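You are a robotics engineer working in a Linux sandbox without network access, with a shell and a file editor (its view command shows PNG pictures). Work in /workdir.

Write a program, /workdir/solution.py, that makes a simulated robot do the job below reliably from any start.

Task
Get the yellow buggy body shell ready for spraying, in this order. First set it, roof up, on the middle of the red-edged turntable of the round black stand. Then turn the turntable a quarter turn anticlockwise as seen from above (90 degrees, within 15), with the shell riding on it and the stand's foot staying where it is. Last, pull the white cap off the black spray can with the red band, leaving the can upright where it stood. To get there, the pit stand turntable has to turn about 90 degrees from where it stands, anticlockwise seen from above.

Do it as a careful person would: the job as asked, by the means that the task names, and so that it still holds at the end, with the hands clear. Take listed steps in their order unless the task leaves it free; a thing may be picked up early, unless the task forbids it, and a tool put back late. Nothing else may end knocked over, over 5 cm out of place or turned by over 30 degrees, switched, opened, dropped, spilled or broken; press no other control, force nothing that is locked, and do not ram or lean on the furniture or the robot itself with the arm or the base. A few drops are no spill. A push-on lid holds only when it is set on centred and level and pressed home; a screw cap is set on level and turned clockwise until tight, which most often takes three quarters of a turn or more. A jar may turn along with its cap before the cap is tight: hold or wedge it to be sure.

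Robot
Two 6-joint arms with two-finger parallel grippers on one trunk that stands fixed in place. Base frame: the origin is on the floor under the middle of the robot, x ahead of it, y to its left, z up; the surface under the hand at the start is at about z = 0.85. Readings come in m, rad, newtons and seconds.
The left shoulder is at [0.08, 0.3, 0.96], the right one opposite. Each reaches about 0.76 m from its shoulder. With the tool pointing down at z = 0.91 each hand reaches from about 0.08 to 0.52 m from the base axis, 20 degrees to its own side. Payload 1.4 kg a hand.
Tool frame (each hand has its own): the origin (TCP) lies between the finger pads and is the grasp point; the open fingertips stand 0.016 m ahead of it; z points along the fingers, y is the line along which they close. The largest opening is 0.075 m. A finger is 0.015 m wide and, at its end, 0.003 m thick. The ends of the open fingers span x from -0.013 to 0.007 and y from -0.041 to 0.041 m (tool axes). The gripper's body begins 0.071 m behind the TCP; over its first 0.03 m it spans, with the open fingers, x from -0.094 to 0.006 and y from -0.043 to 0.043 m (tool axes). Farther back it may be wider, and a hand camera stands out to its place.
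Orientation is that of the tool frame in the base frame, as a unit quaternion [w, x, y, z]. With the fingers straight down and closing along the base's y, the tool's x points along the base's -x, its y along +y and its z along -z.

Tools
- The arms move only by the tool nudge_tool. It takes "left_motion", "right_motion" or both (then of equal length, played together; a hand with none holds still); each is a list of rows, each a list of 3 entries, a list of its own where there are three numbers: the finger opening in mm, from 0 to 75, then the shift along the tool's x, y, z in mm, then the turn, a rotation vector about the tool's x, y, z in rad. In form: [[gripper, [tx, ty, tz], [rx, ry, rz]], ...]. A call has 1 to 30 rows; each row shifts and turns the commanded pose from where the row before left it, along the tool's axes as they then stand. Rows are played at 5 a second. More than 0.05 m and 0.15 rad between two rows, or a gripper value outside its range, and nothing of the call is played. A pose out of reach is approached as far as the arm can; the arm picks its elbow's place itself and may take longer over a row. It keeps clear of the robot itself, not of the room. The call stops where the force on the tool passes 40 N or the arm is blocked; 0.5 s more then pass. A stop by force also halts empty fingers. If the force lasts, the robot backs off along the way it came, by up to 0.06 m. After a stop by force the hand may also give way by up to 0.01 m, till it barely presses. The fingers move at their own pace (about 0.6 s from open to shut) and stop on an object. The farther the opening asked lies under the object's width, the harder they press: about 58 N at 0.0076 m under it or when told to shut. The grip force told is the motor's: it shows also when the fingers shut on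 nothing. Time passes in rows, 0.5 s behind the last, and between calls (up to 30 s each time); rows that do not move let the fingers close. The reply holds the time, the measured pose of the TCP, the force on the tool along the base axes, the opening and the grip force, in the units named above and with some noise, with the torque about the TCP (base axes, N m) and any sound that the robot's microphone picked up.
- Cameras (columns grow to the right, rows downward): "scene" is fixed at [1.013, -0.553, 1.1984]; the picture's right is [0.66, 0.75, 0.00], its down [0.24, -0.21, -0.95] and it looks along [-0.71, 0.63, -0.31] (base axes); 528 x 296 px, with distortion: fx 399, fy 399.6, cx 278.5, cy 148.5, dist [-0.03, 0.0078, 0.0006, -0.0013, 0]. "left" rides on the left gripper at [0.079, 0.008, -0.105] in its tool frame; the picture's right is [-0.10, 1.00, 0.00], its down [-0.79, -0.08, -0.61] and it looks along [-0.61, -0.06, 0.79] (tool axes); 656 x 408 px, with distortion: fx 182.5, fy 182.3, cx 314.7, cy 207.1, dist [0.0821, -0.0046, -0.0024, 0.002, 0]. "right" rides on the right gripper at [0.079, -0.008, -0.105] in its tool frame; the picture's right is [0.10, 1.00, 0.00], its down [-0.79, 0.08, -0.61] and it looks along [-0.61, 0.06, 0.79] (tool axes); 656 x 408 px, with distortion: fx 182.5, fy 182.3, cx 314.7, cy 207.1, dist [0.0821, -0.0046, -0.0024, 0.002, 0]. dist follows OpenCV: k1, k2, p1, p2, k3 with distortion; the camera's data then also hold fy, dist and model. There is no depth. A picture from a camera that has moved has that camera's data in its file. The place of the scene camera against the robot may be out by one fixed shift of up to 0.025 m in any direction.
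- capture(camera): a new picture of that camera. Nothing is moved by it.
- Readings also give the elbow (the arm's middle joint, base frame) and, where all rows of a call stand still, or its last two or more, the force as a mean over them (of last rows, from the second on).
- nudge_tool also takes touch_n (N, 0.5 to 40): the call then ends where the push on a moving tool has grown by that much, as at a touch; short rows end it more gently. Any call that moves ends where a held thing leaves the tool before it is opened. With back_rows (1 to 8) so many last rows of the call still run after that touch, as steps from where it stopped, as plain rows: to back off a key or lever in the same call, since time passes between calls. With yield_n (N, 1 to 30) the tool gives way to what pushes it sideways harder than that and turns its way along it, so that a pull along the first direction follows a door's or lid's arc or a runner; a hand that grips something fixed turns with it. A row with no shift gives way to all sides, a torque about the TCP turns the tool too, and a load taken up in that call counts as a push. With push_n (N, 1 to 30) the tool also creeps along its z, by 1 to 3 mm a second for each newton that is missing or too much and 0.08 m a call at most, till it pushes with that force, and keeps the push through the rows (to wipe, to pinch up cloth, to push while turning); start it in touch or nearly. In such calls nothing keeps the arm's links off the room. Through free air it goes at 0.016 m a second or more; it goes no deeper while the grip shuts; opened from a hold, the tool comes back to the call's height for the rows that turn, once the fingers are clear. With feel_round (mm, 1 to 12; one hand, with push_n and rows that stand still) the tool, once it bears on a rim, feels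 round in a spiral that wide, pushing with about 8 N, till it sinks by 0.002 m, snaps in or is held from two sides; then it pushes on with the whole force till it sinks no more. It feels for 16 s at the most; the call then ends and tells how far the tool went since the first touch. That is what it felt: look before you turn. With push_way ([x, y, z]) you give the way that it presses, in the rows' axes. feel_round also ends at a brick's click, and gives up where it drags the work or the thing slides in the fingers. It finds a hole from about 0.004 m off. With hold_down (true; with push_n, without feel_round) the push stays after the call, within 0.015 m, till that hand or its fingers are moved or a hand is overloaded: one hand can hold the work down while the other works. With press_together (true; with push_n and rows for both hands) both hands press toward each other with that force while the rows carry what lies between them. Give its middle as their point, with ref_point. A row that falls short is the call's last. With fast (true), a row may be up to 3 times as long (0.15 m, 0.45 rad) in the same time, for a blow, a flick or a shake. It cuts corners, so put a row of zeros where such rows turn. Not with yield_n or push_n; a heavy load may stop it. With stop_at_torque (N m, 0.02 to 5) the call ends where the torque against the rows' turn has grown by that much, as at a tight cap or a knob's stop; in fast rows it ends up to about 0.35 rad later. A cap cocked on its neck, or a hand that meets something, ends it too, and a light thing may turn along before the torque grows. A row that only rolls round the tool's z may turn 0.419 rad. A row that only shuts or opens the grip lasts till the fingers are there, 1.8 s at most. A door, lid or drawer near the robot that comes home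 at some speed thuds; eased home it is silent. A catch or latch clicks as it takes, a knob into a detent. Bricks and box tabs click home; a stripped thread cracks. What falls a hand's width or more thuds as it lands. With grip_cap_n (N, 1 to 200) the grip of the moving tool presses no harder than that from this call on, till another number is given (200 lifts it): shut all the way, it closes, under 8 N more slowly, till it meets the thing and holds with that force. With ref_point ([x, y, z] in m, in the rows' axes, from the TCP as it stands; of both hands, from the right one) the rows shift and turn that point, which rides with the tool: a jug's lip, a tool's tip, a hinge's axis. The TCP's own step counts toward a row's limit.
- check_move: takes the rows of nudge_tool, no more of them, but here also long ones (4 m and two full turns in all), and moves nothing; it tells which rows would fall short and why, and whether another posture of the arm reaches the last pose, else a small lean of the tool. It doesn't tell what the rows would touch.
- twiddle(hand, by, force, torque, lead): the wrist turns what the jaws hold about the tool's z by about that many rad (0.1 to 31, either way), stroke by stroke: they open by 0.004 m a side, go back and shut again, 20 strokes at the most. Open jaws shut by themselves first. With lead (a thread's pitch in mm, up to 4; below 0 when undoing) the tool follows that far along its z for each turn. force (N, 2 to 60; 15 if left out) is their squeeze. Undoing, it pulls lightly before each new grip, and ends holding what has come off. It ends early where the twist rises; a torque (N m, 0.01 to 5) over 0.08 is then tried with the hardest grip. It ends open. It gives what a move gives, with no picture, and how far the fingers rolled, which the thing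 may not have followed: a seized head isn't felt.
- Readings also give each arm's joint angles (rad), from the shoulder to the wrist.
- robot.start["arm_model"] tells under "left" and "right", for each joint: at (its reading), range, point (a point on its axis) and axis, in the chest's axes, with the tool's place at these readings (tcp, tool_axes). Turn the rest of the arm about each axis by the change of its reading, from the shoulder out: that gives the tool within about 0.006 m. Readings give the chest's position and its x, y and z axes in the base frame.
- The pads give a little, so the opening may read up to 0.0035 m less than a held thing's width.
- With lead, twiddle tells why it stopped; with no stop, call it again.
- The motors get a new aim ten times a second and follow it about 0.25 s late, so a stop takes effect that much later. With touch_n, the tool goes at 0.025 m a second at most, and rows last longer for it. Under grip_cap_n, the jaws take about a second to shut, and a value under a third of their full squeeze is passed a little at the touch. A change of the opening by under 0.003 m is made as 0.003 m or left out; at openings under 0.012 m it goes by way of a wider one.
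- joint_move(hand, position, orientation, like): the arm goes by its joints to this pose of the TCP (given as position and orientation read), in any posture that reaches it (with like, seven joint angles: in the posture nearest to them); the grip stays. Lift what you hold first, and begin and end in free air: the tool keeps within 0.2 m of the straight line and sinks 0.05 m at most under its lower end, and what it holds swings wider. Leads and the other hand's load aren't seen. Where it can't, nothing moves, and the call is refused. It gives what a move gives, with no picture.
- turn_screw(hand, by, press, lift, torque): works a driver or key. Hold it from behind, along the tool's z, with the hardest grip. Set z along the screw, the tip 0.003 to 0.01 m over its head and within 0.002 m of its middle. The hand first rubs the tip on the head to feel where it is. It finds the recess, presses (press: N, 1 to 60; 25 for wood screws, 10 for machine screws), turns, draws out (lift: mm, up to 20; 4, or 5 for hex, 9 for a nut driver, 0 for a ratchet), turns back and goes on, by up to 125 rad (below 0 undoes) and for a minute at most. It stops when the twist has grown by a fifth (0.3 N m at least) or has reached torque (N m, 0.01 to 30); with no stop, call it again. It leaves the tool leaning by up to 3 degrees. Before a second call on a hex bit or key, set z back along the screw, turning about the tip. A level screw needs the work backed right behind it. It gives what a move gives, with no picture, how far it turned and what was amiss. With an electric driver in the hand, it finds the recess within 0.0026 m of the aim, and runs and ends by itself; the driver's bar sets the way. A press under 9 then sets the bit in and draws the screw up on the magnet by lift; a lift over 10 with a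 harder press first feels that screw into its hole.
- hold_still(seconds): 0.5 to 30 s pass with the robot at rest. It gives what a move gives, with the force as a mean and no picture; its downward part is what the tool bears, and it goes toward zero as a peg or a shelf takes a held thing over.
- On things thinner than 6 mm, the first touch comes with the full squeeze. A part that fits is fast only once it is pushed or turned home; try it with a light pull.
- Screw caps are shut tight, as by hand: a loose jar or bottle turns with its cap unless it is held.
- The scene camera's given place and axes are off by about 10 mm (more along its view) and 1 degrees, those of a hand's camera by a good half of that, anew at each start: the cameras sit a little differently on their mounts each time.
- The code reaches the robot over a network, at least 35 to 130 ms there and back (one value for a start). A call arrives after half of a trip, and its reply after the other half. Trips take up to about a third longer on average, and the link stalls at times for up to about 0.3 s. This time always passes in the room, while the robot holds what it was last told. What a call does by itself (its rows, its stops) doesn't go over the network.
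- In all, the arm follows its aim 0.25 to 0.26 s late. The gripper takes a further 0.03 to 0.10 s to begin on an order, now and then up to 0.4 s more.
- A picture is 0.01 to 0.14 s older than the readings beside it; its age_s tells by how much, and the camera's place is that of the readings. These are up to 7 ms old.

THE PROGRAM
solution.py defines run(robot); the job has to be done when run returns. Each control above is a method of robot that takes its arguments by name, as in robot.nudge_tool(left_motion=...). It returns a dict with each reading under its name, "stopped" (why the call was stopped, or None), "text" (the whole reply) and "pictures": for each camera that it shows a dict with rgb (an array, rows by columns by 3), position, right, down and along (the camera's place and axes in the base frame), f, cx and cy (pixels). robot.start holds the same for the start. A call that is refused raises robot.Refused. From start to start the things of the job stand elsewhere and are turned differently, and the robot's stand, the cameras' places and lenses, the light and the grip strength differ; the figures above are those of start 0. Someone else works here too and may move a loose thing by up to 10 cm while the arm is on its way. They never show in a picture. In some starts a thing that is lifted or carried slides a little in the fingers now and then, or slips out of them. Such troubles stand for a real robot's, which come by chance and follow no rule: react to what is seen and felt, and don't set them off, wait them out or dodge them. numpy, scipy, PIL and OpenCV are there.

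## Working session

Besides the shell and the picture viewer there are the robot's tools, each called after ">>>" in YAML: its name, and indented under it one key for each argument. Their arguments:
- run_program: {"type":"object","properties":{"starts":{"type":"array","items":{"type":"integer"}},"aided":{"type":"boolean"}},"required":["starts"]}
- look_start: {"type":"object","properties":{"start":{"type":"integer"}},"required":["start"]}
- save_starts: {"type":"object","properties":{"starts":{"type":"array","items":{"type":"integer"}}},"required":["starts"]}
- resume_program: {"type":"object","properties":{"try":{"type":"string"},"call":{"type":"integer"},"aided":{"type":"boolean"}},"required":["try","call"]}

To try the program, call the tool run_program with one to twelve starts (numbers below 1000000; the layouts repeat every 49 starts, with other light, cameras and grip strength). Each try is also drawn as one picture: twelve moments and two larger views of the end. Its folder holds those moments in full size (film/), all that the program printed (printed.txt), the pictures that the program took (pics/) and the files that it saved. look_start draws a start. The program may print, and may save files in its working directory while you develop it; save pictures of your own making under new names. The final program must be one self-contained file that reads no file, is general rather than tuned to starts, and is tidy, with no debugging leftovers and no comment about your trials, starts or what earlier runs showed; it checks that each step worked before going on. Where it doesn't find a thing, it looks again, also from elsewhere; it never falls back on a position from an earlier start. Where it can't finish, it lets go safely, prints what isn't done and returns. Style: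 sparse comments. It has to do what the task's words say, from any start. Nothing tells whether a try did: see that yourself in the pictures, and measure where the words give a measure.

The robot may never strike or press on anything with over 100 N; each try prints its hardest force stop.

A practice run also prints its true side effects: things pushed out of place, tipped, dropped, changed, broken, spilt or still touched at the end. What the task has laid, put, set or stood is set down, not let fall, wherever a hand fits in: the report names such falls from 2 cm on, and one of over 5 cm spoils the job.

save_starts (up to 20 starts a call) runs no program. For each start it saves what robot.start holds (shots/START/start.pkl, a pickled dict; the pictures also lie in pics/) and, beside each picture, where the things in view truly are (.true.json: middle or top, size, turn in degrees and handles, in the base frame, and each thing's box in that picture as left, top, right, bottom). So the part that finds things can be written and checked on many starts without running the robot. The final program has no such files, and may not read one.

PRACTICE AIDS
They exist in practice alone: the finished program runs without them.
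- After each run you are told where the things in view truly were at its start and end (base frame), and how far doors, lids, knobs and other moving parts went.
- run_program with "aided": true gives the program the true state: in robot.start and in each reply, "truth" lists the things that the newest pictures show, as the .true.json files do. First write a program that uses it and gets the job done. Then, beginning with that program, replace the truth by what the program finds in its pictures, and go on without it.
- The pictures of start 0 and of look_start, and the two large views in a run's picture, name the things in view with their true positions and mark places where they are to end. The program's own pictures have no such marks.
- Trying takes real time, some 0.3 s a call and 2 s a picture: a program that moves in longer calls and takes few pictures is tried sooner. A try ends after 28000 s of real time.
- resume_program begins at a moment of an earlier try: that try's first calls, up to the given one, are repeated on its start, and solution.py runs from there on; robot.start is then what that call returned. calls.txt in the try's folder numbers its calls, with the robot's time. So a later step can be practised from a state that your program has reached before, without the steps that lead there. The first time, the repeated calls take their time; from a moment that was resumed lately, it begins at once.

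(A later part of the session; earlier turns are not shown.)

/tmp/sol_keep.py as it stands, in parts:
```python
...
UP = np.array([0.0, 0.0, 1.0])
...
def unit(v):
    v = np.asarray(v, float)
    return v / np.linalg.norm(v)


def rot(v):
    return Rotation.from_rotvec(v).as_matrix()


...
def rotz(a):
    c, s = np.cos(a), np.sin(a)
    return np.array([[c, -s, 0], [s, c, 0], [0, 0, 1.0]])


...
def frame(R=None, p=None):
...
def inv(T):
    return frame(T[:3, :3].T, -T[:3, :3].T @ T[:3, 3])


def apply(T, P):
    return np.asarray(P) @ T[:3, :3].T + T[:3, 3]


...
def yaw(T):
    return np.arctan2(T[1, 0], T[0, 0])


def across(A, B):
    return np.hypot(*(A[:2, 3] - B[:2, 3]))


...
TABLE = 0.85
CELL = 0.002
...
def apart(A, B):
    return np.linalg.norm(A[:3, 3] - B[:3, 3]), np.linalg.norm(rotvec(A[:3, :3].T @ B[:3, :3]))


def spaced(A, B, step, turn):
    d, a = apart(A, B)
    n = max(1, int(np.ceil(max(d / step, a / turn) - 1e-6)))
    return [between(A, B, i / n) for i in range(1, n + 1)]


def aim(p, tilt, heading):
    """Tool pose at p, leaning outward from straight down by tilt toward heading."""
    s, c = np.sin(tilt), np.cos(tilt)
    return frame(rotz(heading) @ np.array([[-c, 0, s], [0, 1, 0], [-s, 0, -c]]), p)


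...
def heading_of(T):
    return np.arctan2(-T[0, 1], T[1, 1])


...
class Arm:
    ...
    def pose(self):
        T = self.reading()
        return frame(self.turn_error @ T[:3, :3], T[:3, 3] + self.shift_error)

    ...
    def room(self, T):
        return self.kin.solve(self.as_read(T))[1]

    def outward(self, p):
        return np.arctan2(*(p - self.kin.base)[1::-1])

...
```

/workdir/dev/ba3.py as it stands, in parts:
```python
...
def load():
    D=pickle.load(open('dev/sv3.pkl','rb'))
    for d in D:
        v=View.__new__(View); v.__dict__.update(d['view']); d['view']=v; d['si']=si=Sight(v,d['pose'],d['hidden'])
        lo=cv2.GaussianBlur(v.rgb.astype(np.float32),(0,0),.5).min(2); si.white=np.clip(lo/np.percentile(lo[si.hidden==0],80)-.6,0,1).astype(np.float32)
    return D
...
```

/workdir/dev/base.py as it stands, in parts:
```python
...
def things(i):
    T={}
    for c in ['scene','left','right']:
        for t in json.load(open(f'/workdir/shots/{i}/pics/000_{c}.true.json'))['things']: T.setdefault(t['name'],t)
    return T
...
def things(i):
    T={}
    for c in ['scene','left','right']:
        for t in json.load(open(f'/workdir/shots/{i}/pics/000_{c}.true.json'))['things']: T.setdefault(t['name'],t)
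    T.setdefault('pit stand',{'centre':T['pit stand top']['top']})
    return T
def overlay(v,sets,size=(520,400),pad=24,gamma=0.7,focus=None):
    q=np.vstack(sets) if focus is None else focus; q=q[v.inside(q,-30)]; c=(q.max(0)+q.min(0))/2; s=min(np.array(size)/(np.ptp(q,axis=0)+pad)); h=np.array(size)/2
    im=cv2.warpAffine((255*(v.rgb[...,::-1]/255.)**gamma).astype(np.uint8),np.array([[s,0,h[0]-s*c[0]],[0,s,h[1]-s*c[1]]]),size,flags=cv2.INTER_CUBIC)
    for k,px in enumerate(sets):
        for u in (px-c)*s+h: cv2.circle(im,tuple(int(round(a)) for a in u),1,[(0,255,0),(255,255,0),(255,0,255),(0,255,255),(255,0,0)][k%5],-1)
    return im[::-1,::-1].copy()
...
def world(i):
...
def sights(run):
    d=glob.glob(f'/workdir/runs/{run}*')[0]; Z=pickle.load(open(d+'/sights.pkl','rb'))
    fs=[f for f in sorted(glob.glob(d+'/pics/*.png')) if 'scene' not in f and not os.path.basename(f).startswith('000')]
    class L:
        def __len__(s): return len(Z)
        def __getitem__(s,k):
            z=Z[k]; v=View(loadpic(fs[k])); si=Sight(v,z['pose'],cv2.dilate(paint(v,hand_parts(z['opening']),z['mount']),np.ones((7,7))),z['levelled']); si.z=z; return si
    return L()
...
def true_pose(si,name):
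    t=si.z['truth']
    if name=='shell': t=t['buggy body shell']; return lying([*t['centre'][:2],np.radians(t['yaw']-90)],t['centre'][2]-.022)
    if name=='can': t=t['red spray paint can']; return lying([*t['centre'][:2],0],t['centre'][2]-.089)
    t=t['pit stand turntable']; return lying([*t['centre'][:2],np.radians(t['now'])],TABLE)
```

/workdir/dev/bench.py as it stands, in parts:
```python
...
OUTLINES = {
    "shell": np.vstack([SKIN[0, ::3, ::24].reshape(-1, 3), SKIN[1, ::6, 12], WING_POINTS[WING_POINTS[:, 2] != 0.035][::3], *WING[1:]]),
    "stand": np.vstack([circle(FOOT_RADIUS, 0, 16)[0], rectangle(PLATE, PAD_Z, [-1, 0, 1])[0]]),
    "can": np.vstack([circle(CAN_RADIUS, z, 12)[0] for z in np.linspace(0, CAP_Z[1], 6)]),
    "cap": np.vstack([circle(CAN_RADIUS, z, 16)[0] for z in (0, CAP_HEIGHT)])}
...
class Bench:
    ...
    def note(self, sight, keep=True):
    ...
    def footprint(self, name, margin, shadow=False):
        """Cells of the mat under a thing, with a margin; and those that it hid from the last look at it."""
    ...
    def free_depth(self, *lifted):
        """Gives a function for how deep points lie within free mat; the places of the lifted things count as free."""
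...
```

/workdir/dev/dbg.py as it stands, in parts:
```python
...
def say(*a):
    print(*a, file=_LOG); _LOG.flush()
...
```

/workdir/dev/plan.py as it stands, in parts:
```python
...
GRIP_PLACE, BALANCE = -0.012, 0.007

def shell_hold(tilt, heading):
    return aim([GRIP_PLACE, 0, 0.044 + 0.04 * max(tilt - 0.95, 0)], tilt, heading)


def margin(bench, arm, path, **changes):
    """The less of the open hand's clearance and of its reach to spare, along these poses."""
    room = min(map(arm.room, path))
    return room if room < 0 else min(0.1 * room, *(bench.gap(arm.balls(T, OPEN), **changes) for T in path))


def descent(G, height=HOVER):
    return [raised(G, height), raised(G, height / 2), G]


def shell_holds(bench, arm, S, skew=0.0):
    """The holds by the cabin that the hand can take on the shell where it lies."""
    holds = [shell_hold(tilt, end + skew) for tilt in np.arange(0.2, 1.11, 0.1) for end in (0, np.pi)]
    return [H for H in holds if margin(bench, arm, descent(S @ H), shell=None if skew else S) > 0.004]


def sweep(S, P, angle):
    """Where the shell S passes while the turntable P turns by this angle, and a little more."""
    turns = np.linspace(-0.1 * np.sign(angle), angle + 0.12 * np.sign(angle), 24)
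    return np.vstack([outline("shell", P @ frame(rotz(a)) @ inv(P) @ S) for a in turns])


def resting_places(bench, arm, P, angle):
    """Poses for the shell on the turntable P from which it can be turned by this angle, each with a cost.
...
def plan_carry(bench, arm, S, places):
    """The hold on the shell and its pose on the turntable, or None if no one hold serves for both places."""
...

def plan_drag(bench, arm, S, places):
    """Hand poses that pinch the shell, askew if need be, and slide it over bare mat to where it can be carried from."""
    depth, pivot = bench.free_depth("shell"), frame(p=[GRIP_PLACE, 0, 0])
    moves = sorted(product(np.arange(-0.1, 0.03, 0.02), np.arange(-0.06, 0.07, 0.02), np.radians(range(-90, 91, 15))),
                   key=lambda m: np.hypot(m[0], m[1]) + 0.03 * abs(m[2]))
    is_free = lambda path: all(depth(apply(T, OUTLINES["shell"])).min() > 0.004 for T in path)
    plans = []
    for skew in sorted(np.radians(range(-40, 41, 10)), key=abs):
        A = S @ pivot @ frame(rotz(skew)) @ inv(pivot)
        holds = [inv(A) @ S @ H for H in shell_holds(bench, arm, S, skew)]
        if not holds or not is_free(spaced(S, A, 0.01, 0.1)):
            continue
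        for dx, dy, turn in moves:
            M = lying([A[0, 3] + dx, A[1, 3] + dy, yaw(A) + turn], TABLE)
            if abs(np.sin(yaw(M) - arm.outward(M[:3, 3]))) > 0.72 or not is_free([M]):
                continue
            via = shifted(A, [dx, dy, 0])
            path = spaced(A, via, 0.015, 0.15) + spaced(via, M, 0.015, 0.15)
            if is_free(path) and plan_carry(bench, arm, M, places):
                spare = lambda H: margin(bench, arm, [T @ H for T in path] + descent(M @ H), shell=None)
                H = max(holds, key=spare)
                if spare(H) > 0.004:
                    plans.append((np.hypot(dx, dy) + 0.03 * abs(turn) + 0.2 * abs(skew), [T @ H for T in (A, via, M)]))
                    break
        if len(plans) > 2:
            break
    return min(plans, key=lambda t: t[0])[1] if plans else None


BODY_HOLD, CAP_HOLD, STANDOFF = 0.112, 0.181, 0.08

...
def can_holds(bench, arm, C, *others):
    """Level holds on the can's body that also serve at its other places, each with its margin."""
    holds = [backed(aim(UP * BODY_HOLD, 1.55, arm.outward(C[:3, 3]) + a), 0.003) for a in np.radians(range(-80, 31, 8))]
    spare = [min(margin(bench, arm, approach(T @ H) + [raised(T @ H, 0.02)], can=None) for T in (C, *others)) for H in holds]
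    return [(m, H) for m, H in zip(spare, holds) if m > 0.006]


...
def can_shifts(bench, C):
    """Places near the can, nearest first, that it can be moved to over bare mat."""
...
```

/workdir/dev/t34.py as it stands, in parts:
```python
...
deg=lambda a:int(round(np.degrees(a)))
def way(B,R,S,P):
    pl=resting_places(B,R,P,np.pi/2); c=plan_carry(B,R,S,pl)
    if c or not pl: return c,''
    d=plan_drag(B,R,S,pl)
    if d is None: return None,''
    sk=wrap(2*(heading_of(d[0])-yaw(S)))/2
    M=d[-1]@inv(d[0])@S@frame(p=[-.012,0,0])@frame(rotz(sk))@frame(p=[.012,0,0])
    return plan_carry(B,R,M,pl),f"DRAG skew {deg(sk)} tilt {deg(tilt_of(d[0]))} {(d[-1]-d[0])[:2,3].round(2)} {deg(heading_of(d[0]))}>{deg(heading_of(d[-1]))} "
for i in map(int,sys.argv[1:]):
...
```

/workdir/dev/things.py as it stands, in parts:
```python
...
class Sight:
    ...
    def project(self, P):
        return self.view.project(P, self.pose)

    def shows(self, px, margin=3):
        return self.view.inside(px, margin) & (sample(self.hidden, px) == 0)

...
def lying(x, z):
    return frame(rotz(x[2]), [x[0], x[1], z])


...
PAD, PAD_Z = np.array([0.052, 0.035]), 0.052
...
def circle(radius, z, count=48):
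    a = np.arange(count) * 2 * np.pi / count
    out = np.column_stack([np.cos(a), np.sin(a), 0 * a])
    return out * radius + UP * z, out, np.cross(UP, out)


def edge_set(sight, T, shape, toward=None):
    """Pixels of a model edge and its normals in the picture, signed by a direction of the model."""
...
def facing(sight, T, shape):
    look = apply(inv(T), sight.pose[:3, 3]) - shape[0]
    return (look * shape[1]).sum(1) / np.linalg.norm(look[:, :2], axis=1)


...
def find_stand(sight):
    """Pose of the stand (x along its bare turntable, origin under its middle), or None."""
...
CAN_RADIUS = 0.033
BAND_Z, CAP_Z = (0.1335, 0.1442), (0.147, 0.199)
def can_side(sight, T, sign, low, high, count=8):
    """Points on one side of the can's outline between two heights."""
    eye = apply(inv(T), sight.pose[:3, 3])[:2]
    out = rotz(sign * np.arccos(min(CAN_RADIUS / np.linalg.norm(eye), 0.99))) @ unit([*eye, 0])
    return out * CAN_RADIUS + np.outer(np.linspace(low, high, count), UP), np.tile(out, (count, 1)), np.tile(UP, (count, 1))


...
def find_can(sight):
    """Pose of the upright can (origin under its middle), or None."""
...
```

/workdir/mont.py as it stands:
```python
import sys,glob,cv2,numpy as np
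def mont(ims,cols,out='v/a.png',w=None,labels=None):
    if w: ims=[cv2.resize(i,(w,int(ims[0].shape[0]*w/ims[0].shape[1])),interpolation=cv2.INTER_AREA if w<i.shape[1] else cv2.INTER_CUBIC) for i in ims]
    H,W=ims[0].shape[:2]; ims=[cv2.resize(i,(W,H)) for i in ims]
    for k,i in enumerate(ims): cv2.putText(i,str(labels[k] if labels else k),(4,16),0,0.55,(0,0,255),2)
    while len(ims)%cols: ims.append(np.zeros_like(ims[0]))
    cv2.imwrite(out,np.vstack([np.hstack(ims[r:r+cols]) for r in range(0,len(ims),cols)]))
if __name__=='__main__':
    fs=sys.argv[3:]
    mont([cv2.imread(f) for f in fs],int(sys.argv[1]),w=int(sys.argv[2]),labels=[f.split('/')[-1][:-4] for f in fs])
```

```bash
cd /workdir; python3 - <<'E'
s=open('/workdir/dev/plan.py').read()
a=s.index('def shell_hold('); b=s.index('def margin')
s=s[:a]+'''def shell_hold(tilt, heading, roll=0.0):
    return frame(rot([roll, 0, 0]), [GRIP_PLACE, 0, 0.044 + 0.012 * abs(roll)]) @ aim(np.zeros(3), tilt, heading)


'''+s[b:]
a=s.index('def shell_holds('); b=s.index('def sweep')
s=s[:a]+'''def shell_holds(bench, arm, S, skew=0.0, roll=0.0):
    """The holds by the cabin that the hand can take on the shell where it lies."""
    holds = [shell_hold(tilt, end + skew, roll) for tilt in np.arange(0.15, 0.96, 0.1) for end in (0, np.pi)]
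    return [H for H in holds if margin(bench, arm, descent(S @ H), shell=None if skew or roll else S) > 0.004]


'''+s[b:]
a=s.index('def plan_drag('); b=s.index('BODY_HOLD, CAP_HOLD')
s=s[:a]+'''def plan_drag(bench, arm, S, places):
    """Hand poses that pinch the shell, askew if need be, and slide it over bare mat to where it can be carried from."""
    depth, pivot = bench.free_depth("shell"), frame(p=[GRIP_PLACE, 0, 0])
    is_free = lambda path: all(depth(apply(T, OUTLINES["shell"])).min() > 0.004 for T in path)
    slant = lambda M: abs(np.sin(yaw(M) - arm.outward(M[:3, 3])))
    ends = [lying([S[0, 3] + dx, S[1, 3] + dy, yaw(S) + np.radians(turn)], TABLE)
            for dx, dy, turn in product(np.arange(-0.14, 0.03, 0.02), np.arange(-0.06, 0.07, 0.02), range(-90, 91, 15))]
    ends = [M for M in ends if slant(M) < 0.72 and is_free([M])]
    ends.sort(key=lambda M: across(M, S) + 0.01 * apart(M, S)[1] + 0.1 * slant(M) + 2 * max(across(M, frame(p=arm.kin.base)) - 0.55, 0))
    served = {}
    for skew, roll in sorted(product(np.radians(range(-40, 41, 10)), (0, -0.15, 0.15, -0.3, 0.3)), key=lambda g: g[0] ** 2 + 12 * g[1] ** 2):
        A = S @ pivot @ frame(rotz(skew)) @ inv(pivot)
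        holds = [inv(A) @ S @ H for H in shell_holds(bench, arm, S, skew, roll) if arm.room(S @ H) > 0.08]
        if not holds or not is_free(spaced(S, A, 0.01, 0.1)):
            continue
        for k, M in enumerate(ends[:150]):
            via = frame(A[:3, :3], M[:3, 3])
            path = spaced(A, via, 0.015, 0.15) + spaced(via, M, 0.015, 0.15)
            if served.get(k, True) and is_free(path):
                spare = lambda H: margin(bench, arm, descent(M @ H) + [T @ H for T in path], shell=None)
                H = max(holds, key=spare)
                if spare(H) > 0.004:
                    served[k] = plan_carry(bench, arm, M, places)
                    if served[k]:
                        return [T @ H for T in (A, via, M)]
    return None


'''+s[b:]
open('/workdir/dev/plan.py','w').write(s)
s=open('/workdir/dev/t34.py').read()
s=s.replace("skew {deg(sk)} tilt","skew {deg(sk)} roll {deg(d[0][2,1])} tilt")
open('/workdir/dev/t34.py','w').write(s)
E
export OMP_NUM_THREADS=1; (python3 dev/t34.py 8 9 10 14 21 18 17 19 35 > v/o.txt 2>&1 &  python3 dev/t34.py 38 42 48 41 7 11 12 13 25 33 36 45 > v/n.txt 2>&1; wait); cat v/o.txt v/n.txt
```

```text
8 DRAG skew -30 roll 0 tilt 49 [-0.01 -0.01] 53>-7 tilt 54 D -130 gap 73 push 7.4 t52 -21>39 home 81 | L -70 R 50 t80 g10 2s
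9 DRAG skew 10 roll 0 tilt 37 [0.01 0.01] -70>10 tilt 49 D -130 gap 177 push 7.5 t52 -31>44 home 176 | L -47 R 76 t74 g11 3s
10 DRAG skew 10 roll 0 tilt 43 [0.01 0.01] -72>8 tilt 49 D -130 gap 21 push 8.0 t52 -4>41 home 21 | L -73 R 62 t57 g14 3s
14 DRAG skew 30 roll 7 tilt 53 [-0.05  0.01] -55>5 tilt 54 D -130 gap 65 push 8.4 t52 9>39 home 69 | L -71 R 63 t63 g14 3s
21 DRAG skew 20 roll 0 tilt 43 [0.01 0.01] -73>-3 tilt 49 D -130 gap 11 push 12.6 t60 26>41 home 12 | L -74 R 61 t57 g14 5s
18 NO WAY
17 CLEAR [-0.03   0.075] tilt 49 D 50 gap 78 push 7.3 t52 -19>41 home 21 | L -60 R 67 t63 g13 3s
19 CLEAR [-0.015  0.03 ] tilt 49 D -130 gap 25 push 7.4 t52 -19>41 home 41 | L -68 R 69 t74 g14 3s
35 CLEAR [-0.015  0.03 ] tilt 54 D 50 gap 24 push 7.4 t52 -21>39 home 34 | L -68 R 59 t69 g13 2s
38 DRAG skew -10 roll 0 tilt 49 [ 0.01 -0.01] 77>12 tilt 49 D -130 gap 160 push 7.4 t52 -19>41 home 157 | L -51 R 74 t69 g13 3s
42 DRAG skew -20 roll 0 tilt 49 [ 0.01 -0.01] 66>-4 tilt 49 D -130 gap 117 push 7.3 t52 -24>36 home 138 | L -71 R 50 t80 g10 3s
48 DRAG skew -20 roll 0 tilt 49 [-0.01  0.01] 65>-5 tilt 49 D 50 gap 112 push 7.3 t52 -19>41 home 105 | L -61 R 68 t74 g13 3s
41 CLEAR [0.    0.015] tilt 54 D -130 gap 22 push 7.3 t52 -25>50 home 17 | L -73 R 64 t69 g14 3s
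7 tilt 49 D -130 gap 164 push 7.4 t52 -19>41 home 182 | SHIFT [-0.06 -0.06] | L -61 R 55 t74 g8 3s
11 tilt 49 D -130 gap 77 push 7.5 t52 -15>45 home 102 | SHIFT [-0.045 -0.03 ] | L -61 R 54 t74 g8 3s
12 tilt 49 D -130 gap 140 push 7.5 t52 -15>45 home 162 | SHIFT [-0.075 -0.075] | L -60 R 56 t74 g8 3s
13 tilt 43 D 50 gap 170 push 7.2 t52 -31>44 home 185 | SHIFT [-0.045 -0.03 ] | L -57 R 60 t74 g9 3s
25 tilt 49 D 50 gap 152 push 7.3 t52 -19>41 home 175 | SHIFT [-0.06 -0.06] | L -61 R 54 t74 g8 3s
33 tilt 54 D -130 gap 179 push 7.4 t52 -21>39 home 185 | SHIFT [-0.09  -0.045] | L -58 R 59 t74 g8 3s
36 tilt 49 D -130 gap 157 push 7.4 t52 -19>41 home 169 | SHIFT [-0.045 -0.03 ] | L -58 R 58 t74 g8 3s
45 tilt 54 D 50 gap 178 push 7.4 t52 -21>39 home 175 | SHIFT [-0.045 -0.06 ] | L -51 R 68 t74 g10 3s
```

```bash
cd /workdir; cat > dev/t51.py <<'E'
exec(open('dev/base.py').read())
deg=lambda a:int(round(np.degrees(a)))
B,L,R=world(18); P=B.things['stand']; print({k:(v[:2,3],deg(yaw(v))) for k,v in B.things.items()})
for can in (1,0):
    if not can: del B.things['can']
    for A in (R,L):
        pl=resting_places(B,A,P,np.pi/2); print(can,A.side,[(round(c,1),deg(yaw(S))) for c,S in pl])
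for a in range(0,180,10):
    D=P@lying([0,0,np.radians(a)],PAD_Z)@frame(p=[BALANCE,0,0])
    print(a,[(round(max(R.room(D@shell_hold(t,e)) for e in (0,np.pi)),2)) for t in (.75,.85,.95,1.05,1.15)],[(round(max(min(R.room(T) for T in descent(D@shell_hold(t,e))) for e in (0,np.pi)),2)) for t in (.75,.85,.95,1.05,1.15)])
print(sorted([(round(np.hypot(*(np.array(things(i)['pit stand']['centre'][:2])-R.kin.base[:2])),3),i) for i in range(49)])[-10:])
E
python3 dev/t51.py; tail -30 runs/021_start7/log.txt; tail -22 runs/021_start17/log.txt
```

```text
{'stand': (array([0.62, 0.1 ]), 0), 'can': (array([0.501, 0.294]), 0), 'shell': (array([ 0.63 , -0.175]), -40)}
1 right [(np.float64(11.4), 50), (np.float64(12.7), 60), (np.float64(17.5), 70), (np.float64(12.6), -140), (np.float64(12.0), -130)]
1 left [(np.float64(10.3), 40), (np.float64(8.5), 50), (np.float64(9.5), 60), (np.float64(14.6), 70), (np.float64(16.9), 80), (np.float64(26.8), 90), (np.float64(10.2), -140), (np.float64(8.7), -130), (np.float64(10.8), -120), (np.float64(19.3), -110)]
0 right [(np.float64(11.4), 50), (np.float64(12.7), 60), (np.float64(17.5), 70), (np.float64(12.6), -140), (np.float64(12.0), -130)]
0 left [(np.float64(10.1), 40), (np.float64(8.5), 50), (np.float64(9.5), 60), (np.float64(14.6), 70), (np.float64(16.9), 80), (np.float64(26.8), 90), (np.float64(10.1), -140), (np.float64(8.6), -130), (np.float64(10.8), -120), (np.float64(19.3), -110)]
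0 [np.float64(-0.87), np.float64(-0.7), np.float64(-0.54), np.float64(-0.38), np.float64(-0.12)] [np.float64(-1.0), np.float64(-0.82), np.float64(-0.65), np.float64(-0.49), np.float64(-0.33)]
10 [np.float64(-0.76), np.float64(-0.58), np.float64(-0.41), np.float64(-0.18), np.float64(0.29)] [np.float64(-0.89), np.float64(-0.7), np.float64(-0.52), np.float64(-0.35), np.float64(0.08)]
20 [np.float64(-0.69), np.float64(-0.5), np.float64(-0.32), np.float64(0.18), np.float64(0.45)] [np.float64(-0.82), np.float64(-0.62), np.float64(-0.43), np.float64(-0.26), np.float64(0.3)]
30 [np.float64(-0.65), np.float64(-0.46), np.float64(-0.28), np.float64(0.28), np.float64(0.51)] [np.float64(-0.78), np.float64(-0.57), np.float64(-0.39), np.float64(0.02), np.float64(0.38)]
40 [np.float64(-0.65), np.float64(-0.45), np.float64(-0.27), np.float64(0.28), np.float64(0.52)] [np.float64(-0.78), np.float64(-0.57), np.float64(-0.38), np.float64(0.03), np.float64(0.38)]
50 [np.float64(-0.68), np.float64(-0.49), np.float64(-0.31), np.float64(0.19), np.float64(0.46)] [np.float64(-0.81), np.float64(-0.61), np.float64(-0.42), np.float64(-0.25), np.float64(0.31)]
60 [np.float64(-0.75), np.float64(-0.57), np.float64(-0.39), np.float64(-0.08), np.float64(0.32)] [np.float64(-0.88), np.float64(-0.69), np.float64(-0.51), np.float64(-0.34), np.float64(0.12)]
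70 [np.float64(-0.86), np.float64(-0.68), np.float64(-0.52), np.float64(-0.36), np.float64(-0.02)] [np.float64(-0.99), np.float64(-0.81), np.float64(-0.63), np.float64(-0.47), np.float64(-0.32)]
80 [np.float64(-1.0), np.float64(-0.85), np.float64(-0.69), np.float64(-0.55), np.float64(-0.41)] [np.float64(-1.14), np.float64(-0.97), np.float64(-0.81), np.float64(-0.65), np.float64(-0.5)]
90 [np.float64(-1.19), np.float64(-1.05), np.float64(-0.92), np.float64(-0.79), np.float64(-0.66)] [np.float64(-1.32), np.float64(-1.18), np.float64(-1.04), np.float64(-0.9), np.float64(-0.76)]
100 [np.float64(-1.41), np.float64(-1.31), np.float64(-1.21), np.float64(-1.11), np.float64(-1.01)] [np.float64(-1.55), np.float64(-1.44), np.float64(-1.34), np.float64(-1.23), np.float64(-1.11)]
110 [np.float64(-1.66), np.float64(-1.61), np.float64(-1.56), np.float64(-1.51), np.float64(-1.47)] [np.float64(-1.8), np.float64(-1.74), np.float64(-1.69), np.float64(-1.63), np.float64(-1.58)]
120 [np.float64(-1.93), np.float64(-1.93), np.float64(-1.93), np.float64(-1.95), np.float64(-1.98)] [np.float64(-2.06), np.float64(-2.06), np.float64(-2.06), np.float64(-2.07), np.float64(-2.1)]
130 [np.float64(-1.94), np.float64(-1.94), np.float64(-1.95), np.float64(-1.97), np.float64(-2.01)] [np.float64(-2.08), np.float64(-2.08), np.float64(-2.08), np.float64(-2.09), np.float64(-2.12)]
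140 [np.float64(-1.69), np.float64(-1.64), np.float64(-1.59), np.float64(-1.55), np.float64(-1.51)] [np.float64(-1.83), np.float64(-1.77), np.float64(-1.72), np.float64(-1.67), np.float64(-1.62)]
150 [np.float64(-1.45), np.float64(-1.36), np.float64(-1.26), np.float64(-1.16), np.float64(-1.05)] [np.float64(-1.59), np.float64(-1.49), np.float64(-1.39), np.float64(-1.28), np.float64(-1.16)]
160 [np.float64(-1.25), np.float64(-1.11), np.float64(-0.98), np.float64(-0.85), np.float64(-0.72)] [np.float64(-1.38), np.float64(-1.24), np.float64(-1.1), np.float64(-0.96), np.float64(-0.82)]
170 [np.float64(-1.07), np.float64(-0.91), np.float64(-0.76), np.float64(-0.61), np.float64(-0.47)] [np.float64(-1.2), np.float64(-1.04), np.float64(-0.88), np.float64(-0.72), np.float64(-0.57)]
[(np.float64(0.613), 8), (np.float64(0.613), 14), (np.float64(0.613), 24), (np.float64(0.613), 33), (np.float64(0.613), 35), (np.float64(0.613), 45), (np.float64(0.613), 46), (np.float64(0.635), 3), (np.float64(0.635), 22), (np.float64(0.688), 18)]
  push err [-0.3  0.8 -0.2] F [ 2.7  4.5 -1.1] finger at 152.0
      plate (array([ 0.57 , -0.05 ,  0.897]), 15.5)
  push err [-0.  -1.2 -0.7] F [ 3.5  5.5 -0.9] finger at 163.8
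      plate (array([ 0.57 , -0.05 ,  0.897]), 33.0)
  push err [-0.6 -2.8  0.5] F [-1.8  0.7 -1.6] finger at 178.3
      plate (array([ 0.57 , -0.05 ,  0.897]), 48.5)
  push err [-0.1 -0.9 -0.7] F [ 5.7  5.3 -0.8] finger at -167.2
      plate (array([ 0.57 , -0.05 ,  0.897]), 59.6)
  push err [-2.2 -1.6 -0.1] F [-2.4 -0.3 -1.2] finger at -152.7
      plate (array([ 0.57 , -0.05 ,  0.897]), 71.2)
  push err [2.5 0.3 7.2] F [-6.8 -2.7  3.2] finger at -140.8
      plate (array([ 0.57 , -0.05 ,  0.897]), 88.9)
#12 look right lev True err [ 1.2  0.6 -0.5] [ 0.   0.  -5.1]
  spot shell [ 0.5784 -0.0535  0.902 ] -34.6 | err [-3.6  1.5] 2.4 tilt 0
  spot stand [ 0.57   -0.0481  0.8497] 94.5 | err [-0.   1.9] -0.8 tilt 0
counts [[6, 14], [17, 19]] dyaw -0.7
REST -6.2
===== the cap is not off the can 120.5
#13 look right lev True err [1.4 1.  0.6] [ 0.   0.  -9.1]
  spot can [0.6084 0.2593 0.8499] 0.0 | err [3.4 8.3] 0.0 tilt 0
TROUBLE the hands cannot both reach the can
#14 look right lev True err [1.4 1.2 0.7] [  0.    0.  -10.4]
  spot can [0.6081 0.2598 0.8498] 0.0 | err [3.1 8.8] 0.0 tilt 0
TROUBLE the hands cannot both reach the can
#15 look right lev True err [1.4 1.2 0.6] [  0.    0.  -10.3]
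  spot can [0.608  0.2593 0.85  ] 0.0 | err [3.  8.3] 0.0 tilt 0
TROUBLE the hands cannot both reach the can
#16 look right lev True err [1.3 1.1 0.6] [  0.    0.  -10.2]
  spot can [0.6083 0.2588 0.85  ] 0.0 | err [3.3 7.8] 0.0 tilt 0
TROUBLE the hands cannot both reach the can
#4 look right lev True err [ 0.7  2.2 -2.1] [ 0.   0.  -6.6]
  spot shell [ 0.5667 -0.3041  0.85  ] 28.4 | err [-3.3 -3.1] 0.4 tilt 0
plan left 3 None None
TROUBLE the hand finds no way to set the shell on the turntable
#5 look right lev True err [-1.5  0.7 -2.3] [ 0.   0.  -7.4]
  spot stand [ 0.5696 -0.0458  0.8498] 177.5 | err [-0.4  4.2] 177.5 tilt 0
#6 look right lev True err [ 0.9  2.1 -2.1] [ 0.   0.  -6.4]
  spot shell [ 0.5656 -0.3049  0.85  ] 29.0 | err [-4.4 -3.9] 1.0 tilt 0
plan left 0 None None
TROUBLE the hand finds no way to set the shell on the turntable
#7 look right lev True err [-1.7  2.5 -3. ] [ 0.   0.  -6.9]
  spot stand [ 0.5708 -0.0465  0.85  ] 2.0 | err [0.8 3.5] 2.0 tilt 0
#8 look right lev True err [ 0.9  2.1 -2.2] [ 0.   0.  -7.6]
  spot shell [ 0.5601 -0.3074  0.85  ] 32.0 | err [-9.9 -6.4] 4.0 tilt 0
plan left 0 None None
TROUBLE the hand finds no way to set the shell on the turntable
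#9 look right lev True err [-1.5  0.6 -2.3] [ 0.   0.  -7.4]
  spot stand [ 0.5692 -0.0451  0.8499] -3.0 | err [-0.8  4.9] -3.0 tilt 0
#10 look right lev True err [ 0.9  2.2 -2.2] [ 0.   0.  -6.7]
  spot shell [ 0.5591 -0.3079  0.85  ] 32.0 | err [-10.9  -6.9] 4.0 tilt 0
plan left 0 None None
TROUBLE the hand finds no way to set the shell on the turntable
```

```bash
cd /workdir; cat >> dev/base.py <<'E'
def replay(run,i,upto=None):
    B,L,R=world(i); B.bare[:]=False; B.left_end=.3; Z=sights(run)
    for k in range(upto or len(Z)):
        si=Z[k]; B.note(si,keep=si.z['side']=='right')
    return B,L,R
def barepic(B,extra=()):
    im=np.dstack([B.bare*120]*3).astype(np.uint8)
    for n,T in B.things.items(): im[...,2][B.footprint(n,0)]=255
    for P in extra:
        for p in P: cv2.circle(im,(int((p[1]-B.y[0])/CELL),int((p[0]-B.x[0])/CELL)),1,(0,255,0),-1)
    return im[::-1,::-1].copy()
def restore(run,tag):
    d=glob.glob(f'/workdir/runs/{run}*')[0]; z=pickle.load(open(f'{d}/dump_{tag}.pkl','rb')); B,L,R=world(int(d.split('start')[1])%49)
    B.__dict__.update(z['bench']); L.latest.update(z['latest'])
    for A in (L,R): A.__dict__.update(z[A.side])
    return B,L,R,z
E
cat >> dev/dbg.py <<'E'
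_DUMPS = [0]
def dbg_dump(job):
    _DUMPS[0] += 1; say('DUMP', _DUMPS[0])
    z = {a.side: {k: a.__dict__[k] for k in ('turn_error', 'shift_error', 'mount', 'command')} for a in (job.left, job.right)}
    z.update(bench={k: job.bench.__dict__[k] for k in ('things', 'eyes', 'bare', 'left_end')}, latest={k: v for k, v in job.left.latest.items() if k != 'pictures'}, can_home=job.can_home)
    pickle.dump(z, open(f'dump_{_DUMPS[0]}.pkl', 'wb'))
E
cat > dev/t52.py <<'E'
exec(open('dev/base.py').read())
deg=lambda a:int(round(np.degrees(a)))
B,L,R=replay('021_start7',7,14); print(B.left_end)
B.things.update(can=lying([.6084,.2593,0],TABLE),shell=lying([.5784,-.0535,np.radians(-34.6)],.902),stand=lying([.57,-.048,1.65],TABLE)); C=B.things['can']
Ms=list(can_shifts(B,C)); print(len(Ms),[(M-C)[:2,3].round(3).tolist() for M in Ms if M[0,3]<C[0,3]-.04 and M[1,3]<C[1,3]-.04][:8]); print([(round(m,3),deg(heading_of(H))) for m,H in can_holds(B,L,C)])
ims=[barepic(B,[[M[:3,3] for M in Ms]])]
B,L,R=replay('021_start17',17,5); print(B.left_end,{k:(v[:2,3]) for k,v in B.things.items()})
C=B.things['can']; Ms=list(can_shifts(B,C)); print(len(Ms));print([(round(m,3),deg(heading_of(H))) for m,H in can_holds(B,L,C)])
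ims.append(barepic(B,[[M[:3,3] for M in Ms]])); mont(ims,2,w=700)
E
python3 dev/t52.py; head -12 runs/021_start17/log.txt
```

```text
0.354000000000001
28 []
[(np.float64(0.01), -60), (np.float64(0.015), -52), (np.float64(0.015), -44), (np.float64(0.015), -36), (np.float64(0.015), -28), (np.float64(0.015), -20), (np.float64(0.015), -12), (np.float64(0.015), -4), (np.float64(0.015), 4), (np.float64(0.015), 12), (np.float64(0.015), 20)]
0.34400000000000097 {'stand': array([ 0.57, -0.05]), 'can': array([0.506, 0.076]), 'shell': array([ 0.57 , -0.301])}
11
[(np.float64(0.015), -75), (np.float64(0.015), -67), (np.float64(0.015), -59), (np.float64(0.015), -51), (np.float64(0.015), -43), (np.float64(0.015), -35), (np.float64(0.015), -27), (np.float64(0.015), -19), (np.float64(0.015), -11), (np.float64(0.015), -3)]
===== the bench is not surveyed 0.0
#0 look left lev True err [-2.7 -4.5  0.5] [0.  0.  8.5]
  spot can [0.5132 0.0757 0.8502] 0.0 | err [ 7.2 -0.3] 0.0 tilt 0
#1 look right lev True err [-0.7  2.2 -2. ] [ 0.   0.  -4.5]
  spot can [0.5098 0.0845 0.8485] 0.0 | err [3.8 8.5] 0.0 tilt 0
  spot stand [ 0.5682 -0.0474  0.85  ] 6.0 | err [-1.8  2.6] 6.0 tilt 0
  spot shell [ 0.569 -0.297  0.85 ] 30.5 | err [-1.  4.] 2.5 tilt 0
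#2 look right lev True err [-1.6  2.  -2. ] [  0.    0.  -10.4]
  spot can [0.5139 0.0909 0.8499] 0.0 | err [ 7.9 14.9] 0.0 tilt 0
===== the shell is not set on the turntable 20.0
#3 look right lev True err [-1.4  0.9 -2. ] [ 0.   0.  -7.3]
  spot stand [ 0.5703 -0.0472  0.8498] -2.0 | err [0.3 2.8] -2.0 tilt 0
```

View /workdir/v/a.png

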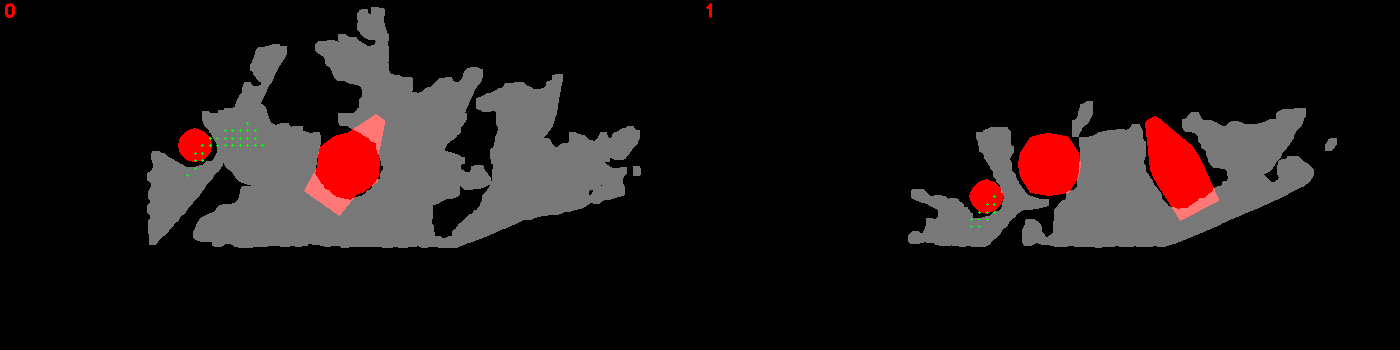

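```bash
cd /workdir; cat > dev/t53.py <<'E'
exec(open('dev/base.py').read())
for d in sorted(glob.glob('runs/*/sights.pkl')):
    run=d.split('/')[1]
    if run[:3]<'019': continue
    Z=sights(run); raw=pickle.load(open(d,'rb'))
    for k in range(len(Z)):
        t=raw[k]['truth']
        if 'red spray paint can' not in t or 'pit stand turntable' not in t or raw[k]['opening']<.07 or raw[k]['t']>60: continue
        si=Z[k]; C=true_pose(si,'can'); P=true_pose(si,'stand')
        if not si.shows(si.project(apply(C,OUTLINES['can']))).mean()>.6 or si.shows(si.project(apply(P,OUTLINES['stand']))).mean()<.7: continue
        c=find_can(si); p=find_stand(si)
        if c is None or p is None: continue
        los=unit((C-si.pose)[:3,3]*[1,1,0]); e=((c-C)-(p-P))[:3,3]*1000
        print(run,k,raw[k]['side'],'dist can %.2f stand %.2f h %.2f'%(across(C,si.pose),across(P,si.pose),si.pose[2,3]-TABLE),'stand err',((p-P)[:2,3]*1000).round(1),'rel range %.1f side %.1f'%(e@los,e@np.cross(UP,los)),'z %.1f'%(1000*(c[2,3]-TABLE)))
E
python3 dev/t53.py
```

```text
020_start23 0 left dist can 0.27 stand 0.50 h 0.29 stand err [1.  8.2] rel range 6.6 side -3.8 z 0.2
020_start23 1 right dist can 0.44 stand 0.39 h 0.31 stand err [-3.8 -0.7] rel range 8.7 side -3.4 z -0.5
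020_start23 2 right dist can 0.44 stand 0.38 h 0.30 stand err [-3.8 -1.3] rel range 10.9 side -4.2 z -1.5
020_start23 3 left dist can 0.27 stand 0.50 h 0.29 stand err [1.6 8.7] rel range 6.3 side -5.1 z -0.2
020_start23 6 right dist can 0.31 stand 0.23 h 0.11 stand err [1.5 1.6] rel range 6.5 side 0.4 z 0.8
020_start4 0 left dist can 0.31 stand 0.47 h 0.30 stand err [ 1.8 -0.3] rel range 4.1 side 1.1 z -0.3
020_start4 1 right dist can 0.52 stand 0.41 h 0.30 stand err [-3.9  2.4] rel range 8.4 side -0.5 z -0.8
020_start4 4 right dist can 0.31 stand 0.18 h 0.17 stand err [ 0.4 -1.3] rel range 6.1 side -0.5 z 0.3
020_start4 5 right dist can 0.55 stand 0.35 h 0.13 stand err [-2.5 -3.4] rel range 11.3 side 1.8 z 0.1
020_start6 1 right dist can 0.42 stand 0.38 h 0.29 stand err [-1.9  1.7] rel range 6.1 side -0.7 z -0.6
020_start6 2 right dist can 0.42 stand 0.38 h 0.29 stand err [-2.   0.9] rel range 5.6 side -0.8 z -0.4
021_start17 1 right dist can 0.43 stand 0.40 h 0.29 stand err [-1.8  2.6] rel range 8.1 side -0.6 z -1.5
021_start17 3 right dist can 0.18 stand 0.17 h 0.14 stand err [0.3 2.8] rel range 4.4 side -0.1 z -0.3
021_start17 5 right dist can 0.18 stand 0.17 h 0.13 stand err [-0.4  4.2] rel range 4.5 side 0.2 z -0.7
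021_start7 1 right dist can 0.63 stand 0.39 h 0.30 stand err [-3.2  1.4] rel range 2.7 side -0.5 z -0.1
021_start7 3 right dist can 0.42 stand 0.17 h 0.16 stand err [ 2.  -0.1] rel range 14.2 side -2.9 z 0.6
021_start8 0 left dist can 0.38 stand 0.50 h 0.30 stand err [2.6 0.2] rel range 6.4 side 0.7 z -1.0
021_start8 1 right dist can 0.57 stand 0.45 h 0.29 stand err [0.4 1.2] rel range 7.9 side 0.4 z 0.5
021_start8 3 right dist can 0.31 stand 0.18 h 0.16 stand err [4.2 0.9] rel range 6.2 side -0.7 z 1.0
```

```bash
cd /workdir; cat > dev/t54.py <<'E'
exec(open('dev/base.py').read())
print(things(4)['red spray paint can'],things(4).get('lid'))
ims=[];L=[]
for run,k in [('020_start23',6),('020_start4',4),('021_start17',3),('021_start17',5),('021_start8',3),('021_start17',1),('020_start6',1)]:
    si=sights(run)[k]; C=true_pose(si,'can'); P=true_pose(si,'stand'); p=find_stand(si); C=frame(p=C[:3,3]+(p-P)[:3,3]*[1,1,0]); C[2,3]=TABLE
    red,dark=partial(find_edges,si.red/.4),partial(find_edges,-si.gray/1.2); line=partial(find_line,np.log(si.view.rgb.astype(np.float32)+20)/.5)
    band,low,foot=circle(CAN_RADIUS,BAND_Z[1]),circle(CAN_RADIUS,BAND_Z[0]),circle(CAN_RADIUS,.001)
    F=[('bandtop',band,UP,red,facing(si,C,band)>.4),('bandlow',low,-UP,red,facing(si,C,low)>.4),('foot',foot,None,dark,facing(si,C,foot)>.4)]
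    F+=[('bs',can_side(si,C,s,BAND_Z[0]+.001,BAND_Z[1]-.002),None,red,True) for s in (1,-1)]+[(n,can_side(si,C,s,*z),None,line,True) for n,z in (('lo',(.012,.045)),('up',(.09,.125)),('cap',(.153,.19))) for s in (1,-1)]
    out=[];sets=[]
    for n,shape,tw,search,use in F:
        px,nn=edge_set(si,C,shape,tw); use=use&si.shows(px)
        if use.any(): d,h=search(px[use],nn[use],3); out.append(f'{n} {np.median(d):.1f}'); sets.append(px[use])
    print(run,k,'mm/px %.2f'%(across(C,si.pose)/182*1000),*out,sep=' | ')
    ims.append(overlay(si.view,sets,size=(390,780),pad=16)); L.append(run+str(k))
mont(ims[:4],4,labels=L[:4],w=390)
E
python3 dev/t54.py
```

```text
{'name': 'red spray paint can', 'centre': [0.511, 0.163, 0.939], 'size': [0.066, 0.066, 0.179], 'yaw': -139.0, 'tilt': 0, 'foot_top_z': [0.85, 1.029], 'box': [293, 94, 320, 153]} {'name': 'lid', 'centre': [0.511, 0.163, 1.023], 'size': [0.066, 0.066, 0.051], 'yaw': -139.0, 'tilt': 0, 'foot_top_z': [0.997, 1.049], 'box': [294, 71, 321, 96]}
020_start23 | 6 | mm/px 1.71 | bandtop 0.2 | bandlow 3.2 | foot -3.0 | bs 0.5 | bs -1.8 | lo -1.2 | lo -3.2 | up -1.8 | up -3.2 | cap 0.4 | cap -3.2
020_start4 | 4 | mm/px 1.69 | bandtop 0.9 | bandlow 2.8 | foot -2.2 | bs -0.4 | bs -0.5 | lo -2.2 | lo -1.2 | up -2.7 | up -1.2 | cap -0.4 | cap -2.0
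021_start17 | 3 | mm/px 0.99 | bandtop -0.8 | bandlow -3.0 | foot -3.2 | bs -0.4 | bs -3.2 | lo -3.2 | lo -3.2 | up -2.2 | up -0.2 | cap 0.8
021_start17 | 5 | mm/px 0.98 | bandtop -1.8 | bandlow -3.0 | foot -3.2 | bs -0.6 | bs -3.2 | lo -0.4 | lo -3.2 | up -1.0 | up 1.8 | cap -0.2
021_start8 | 3 | mm/px 1.74 | bandtop 1.2 | bandlow 2.7 | foot -2.8 | bs -0.2 | bs -1.0 | lo -0.4 | lo -1.8 | up -0.3 | up -2.2 | cap 0.2 | cap 0.0
021_start17 | 1 | mm/px 2.39 | bandtop 0.6 | bandlow 1.5 | foot -1.8 | bs 0.1 | bs -1.0 | lo -2.8 | lo -0.6 | up -2.1 | up -1.2 | cap 0.1 | cap -2.1
020_start6 | 1 | mm/px 2.32 | bandtop 0.9 | bandlow 1.8 | foot -1.8 | bs 0.2 | bs -1.2 | lo 0.1 | lo -1.2 | up 0.1 | up -1.1 | cap 0.3 | cap -1.9
```

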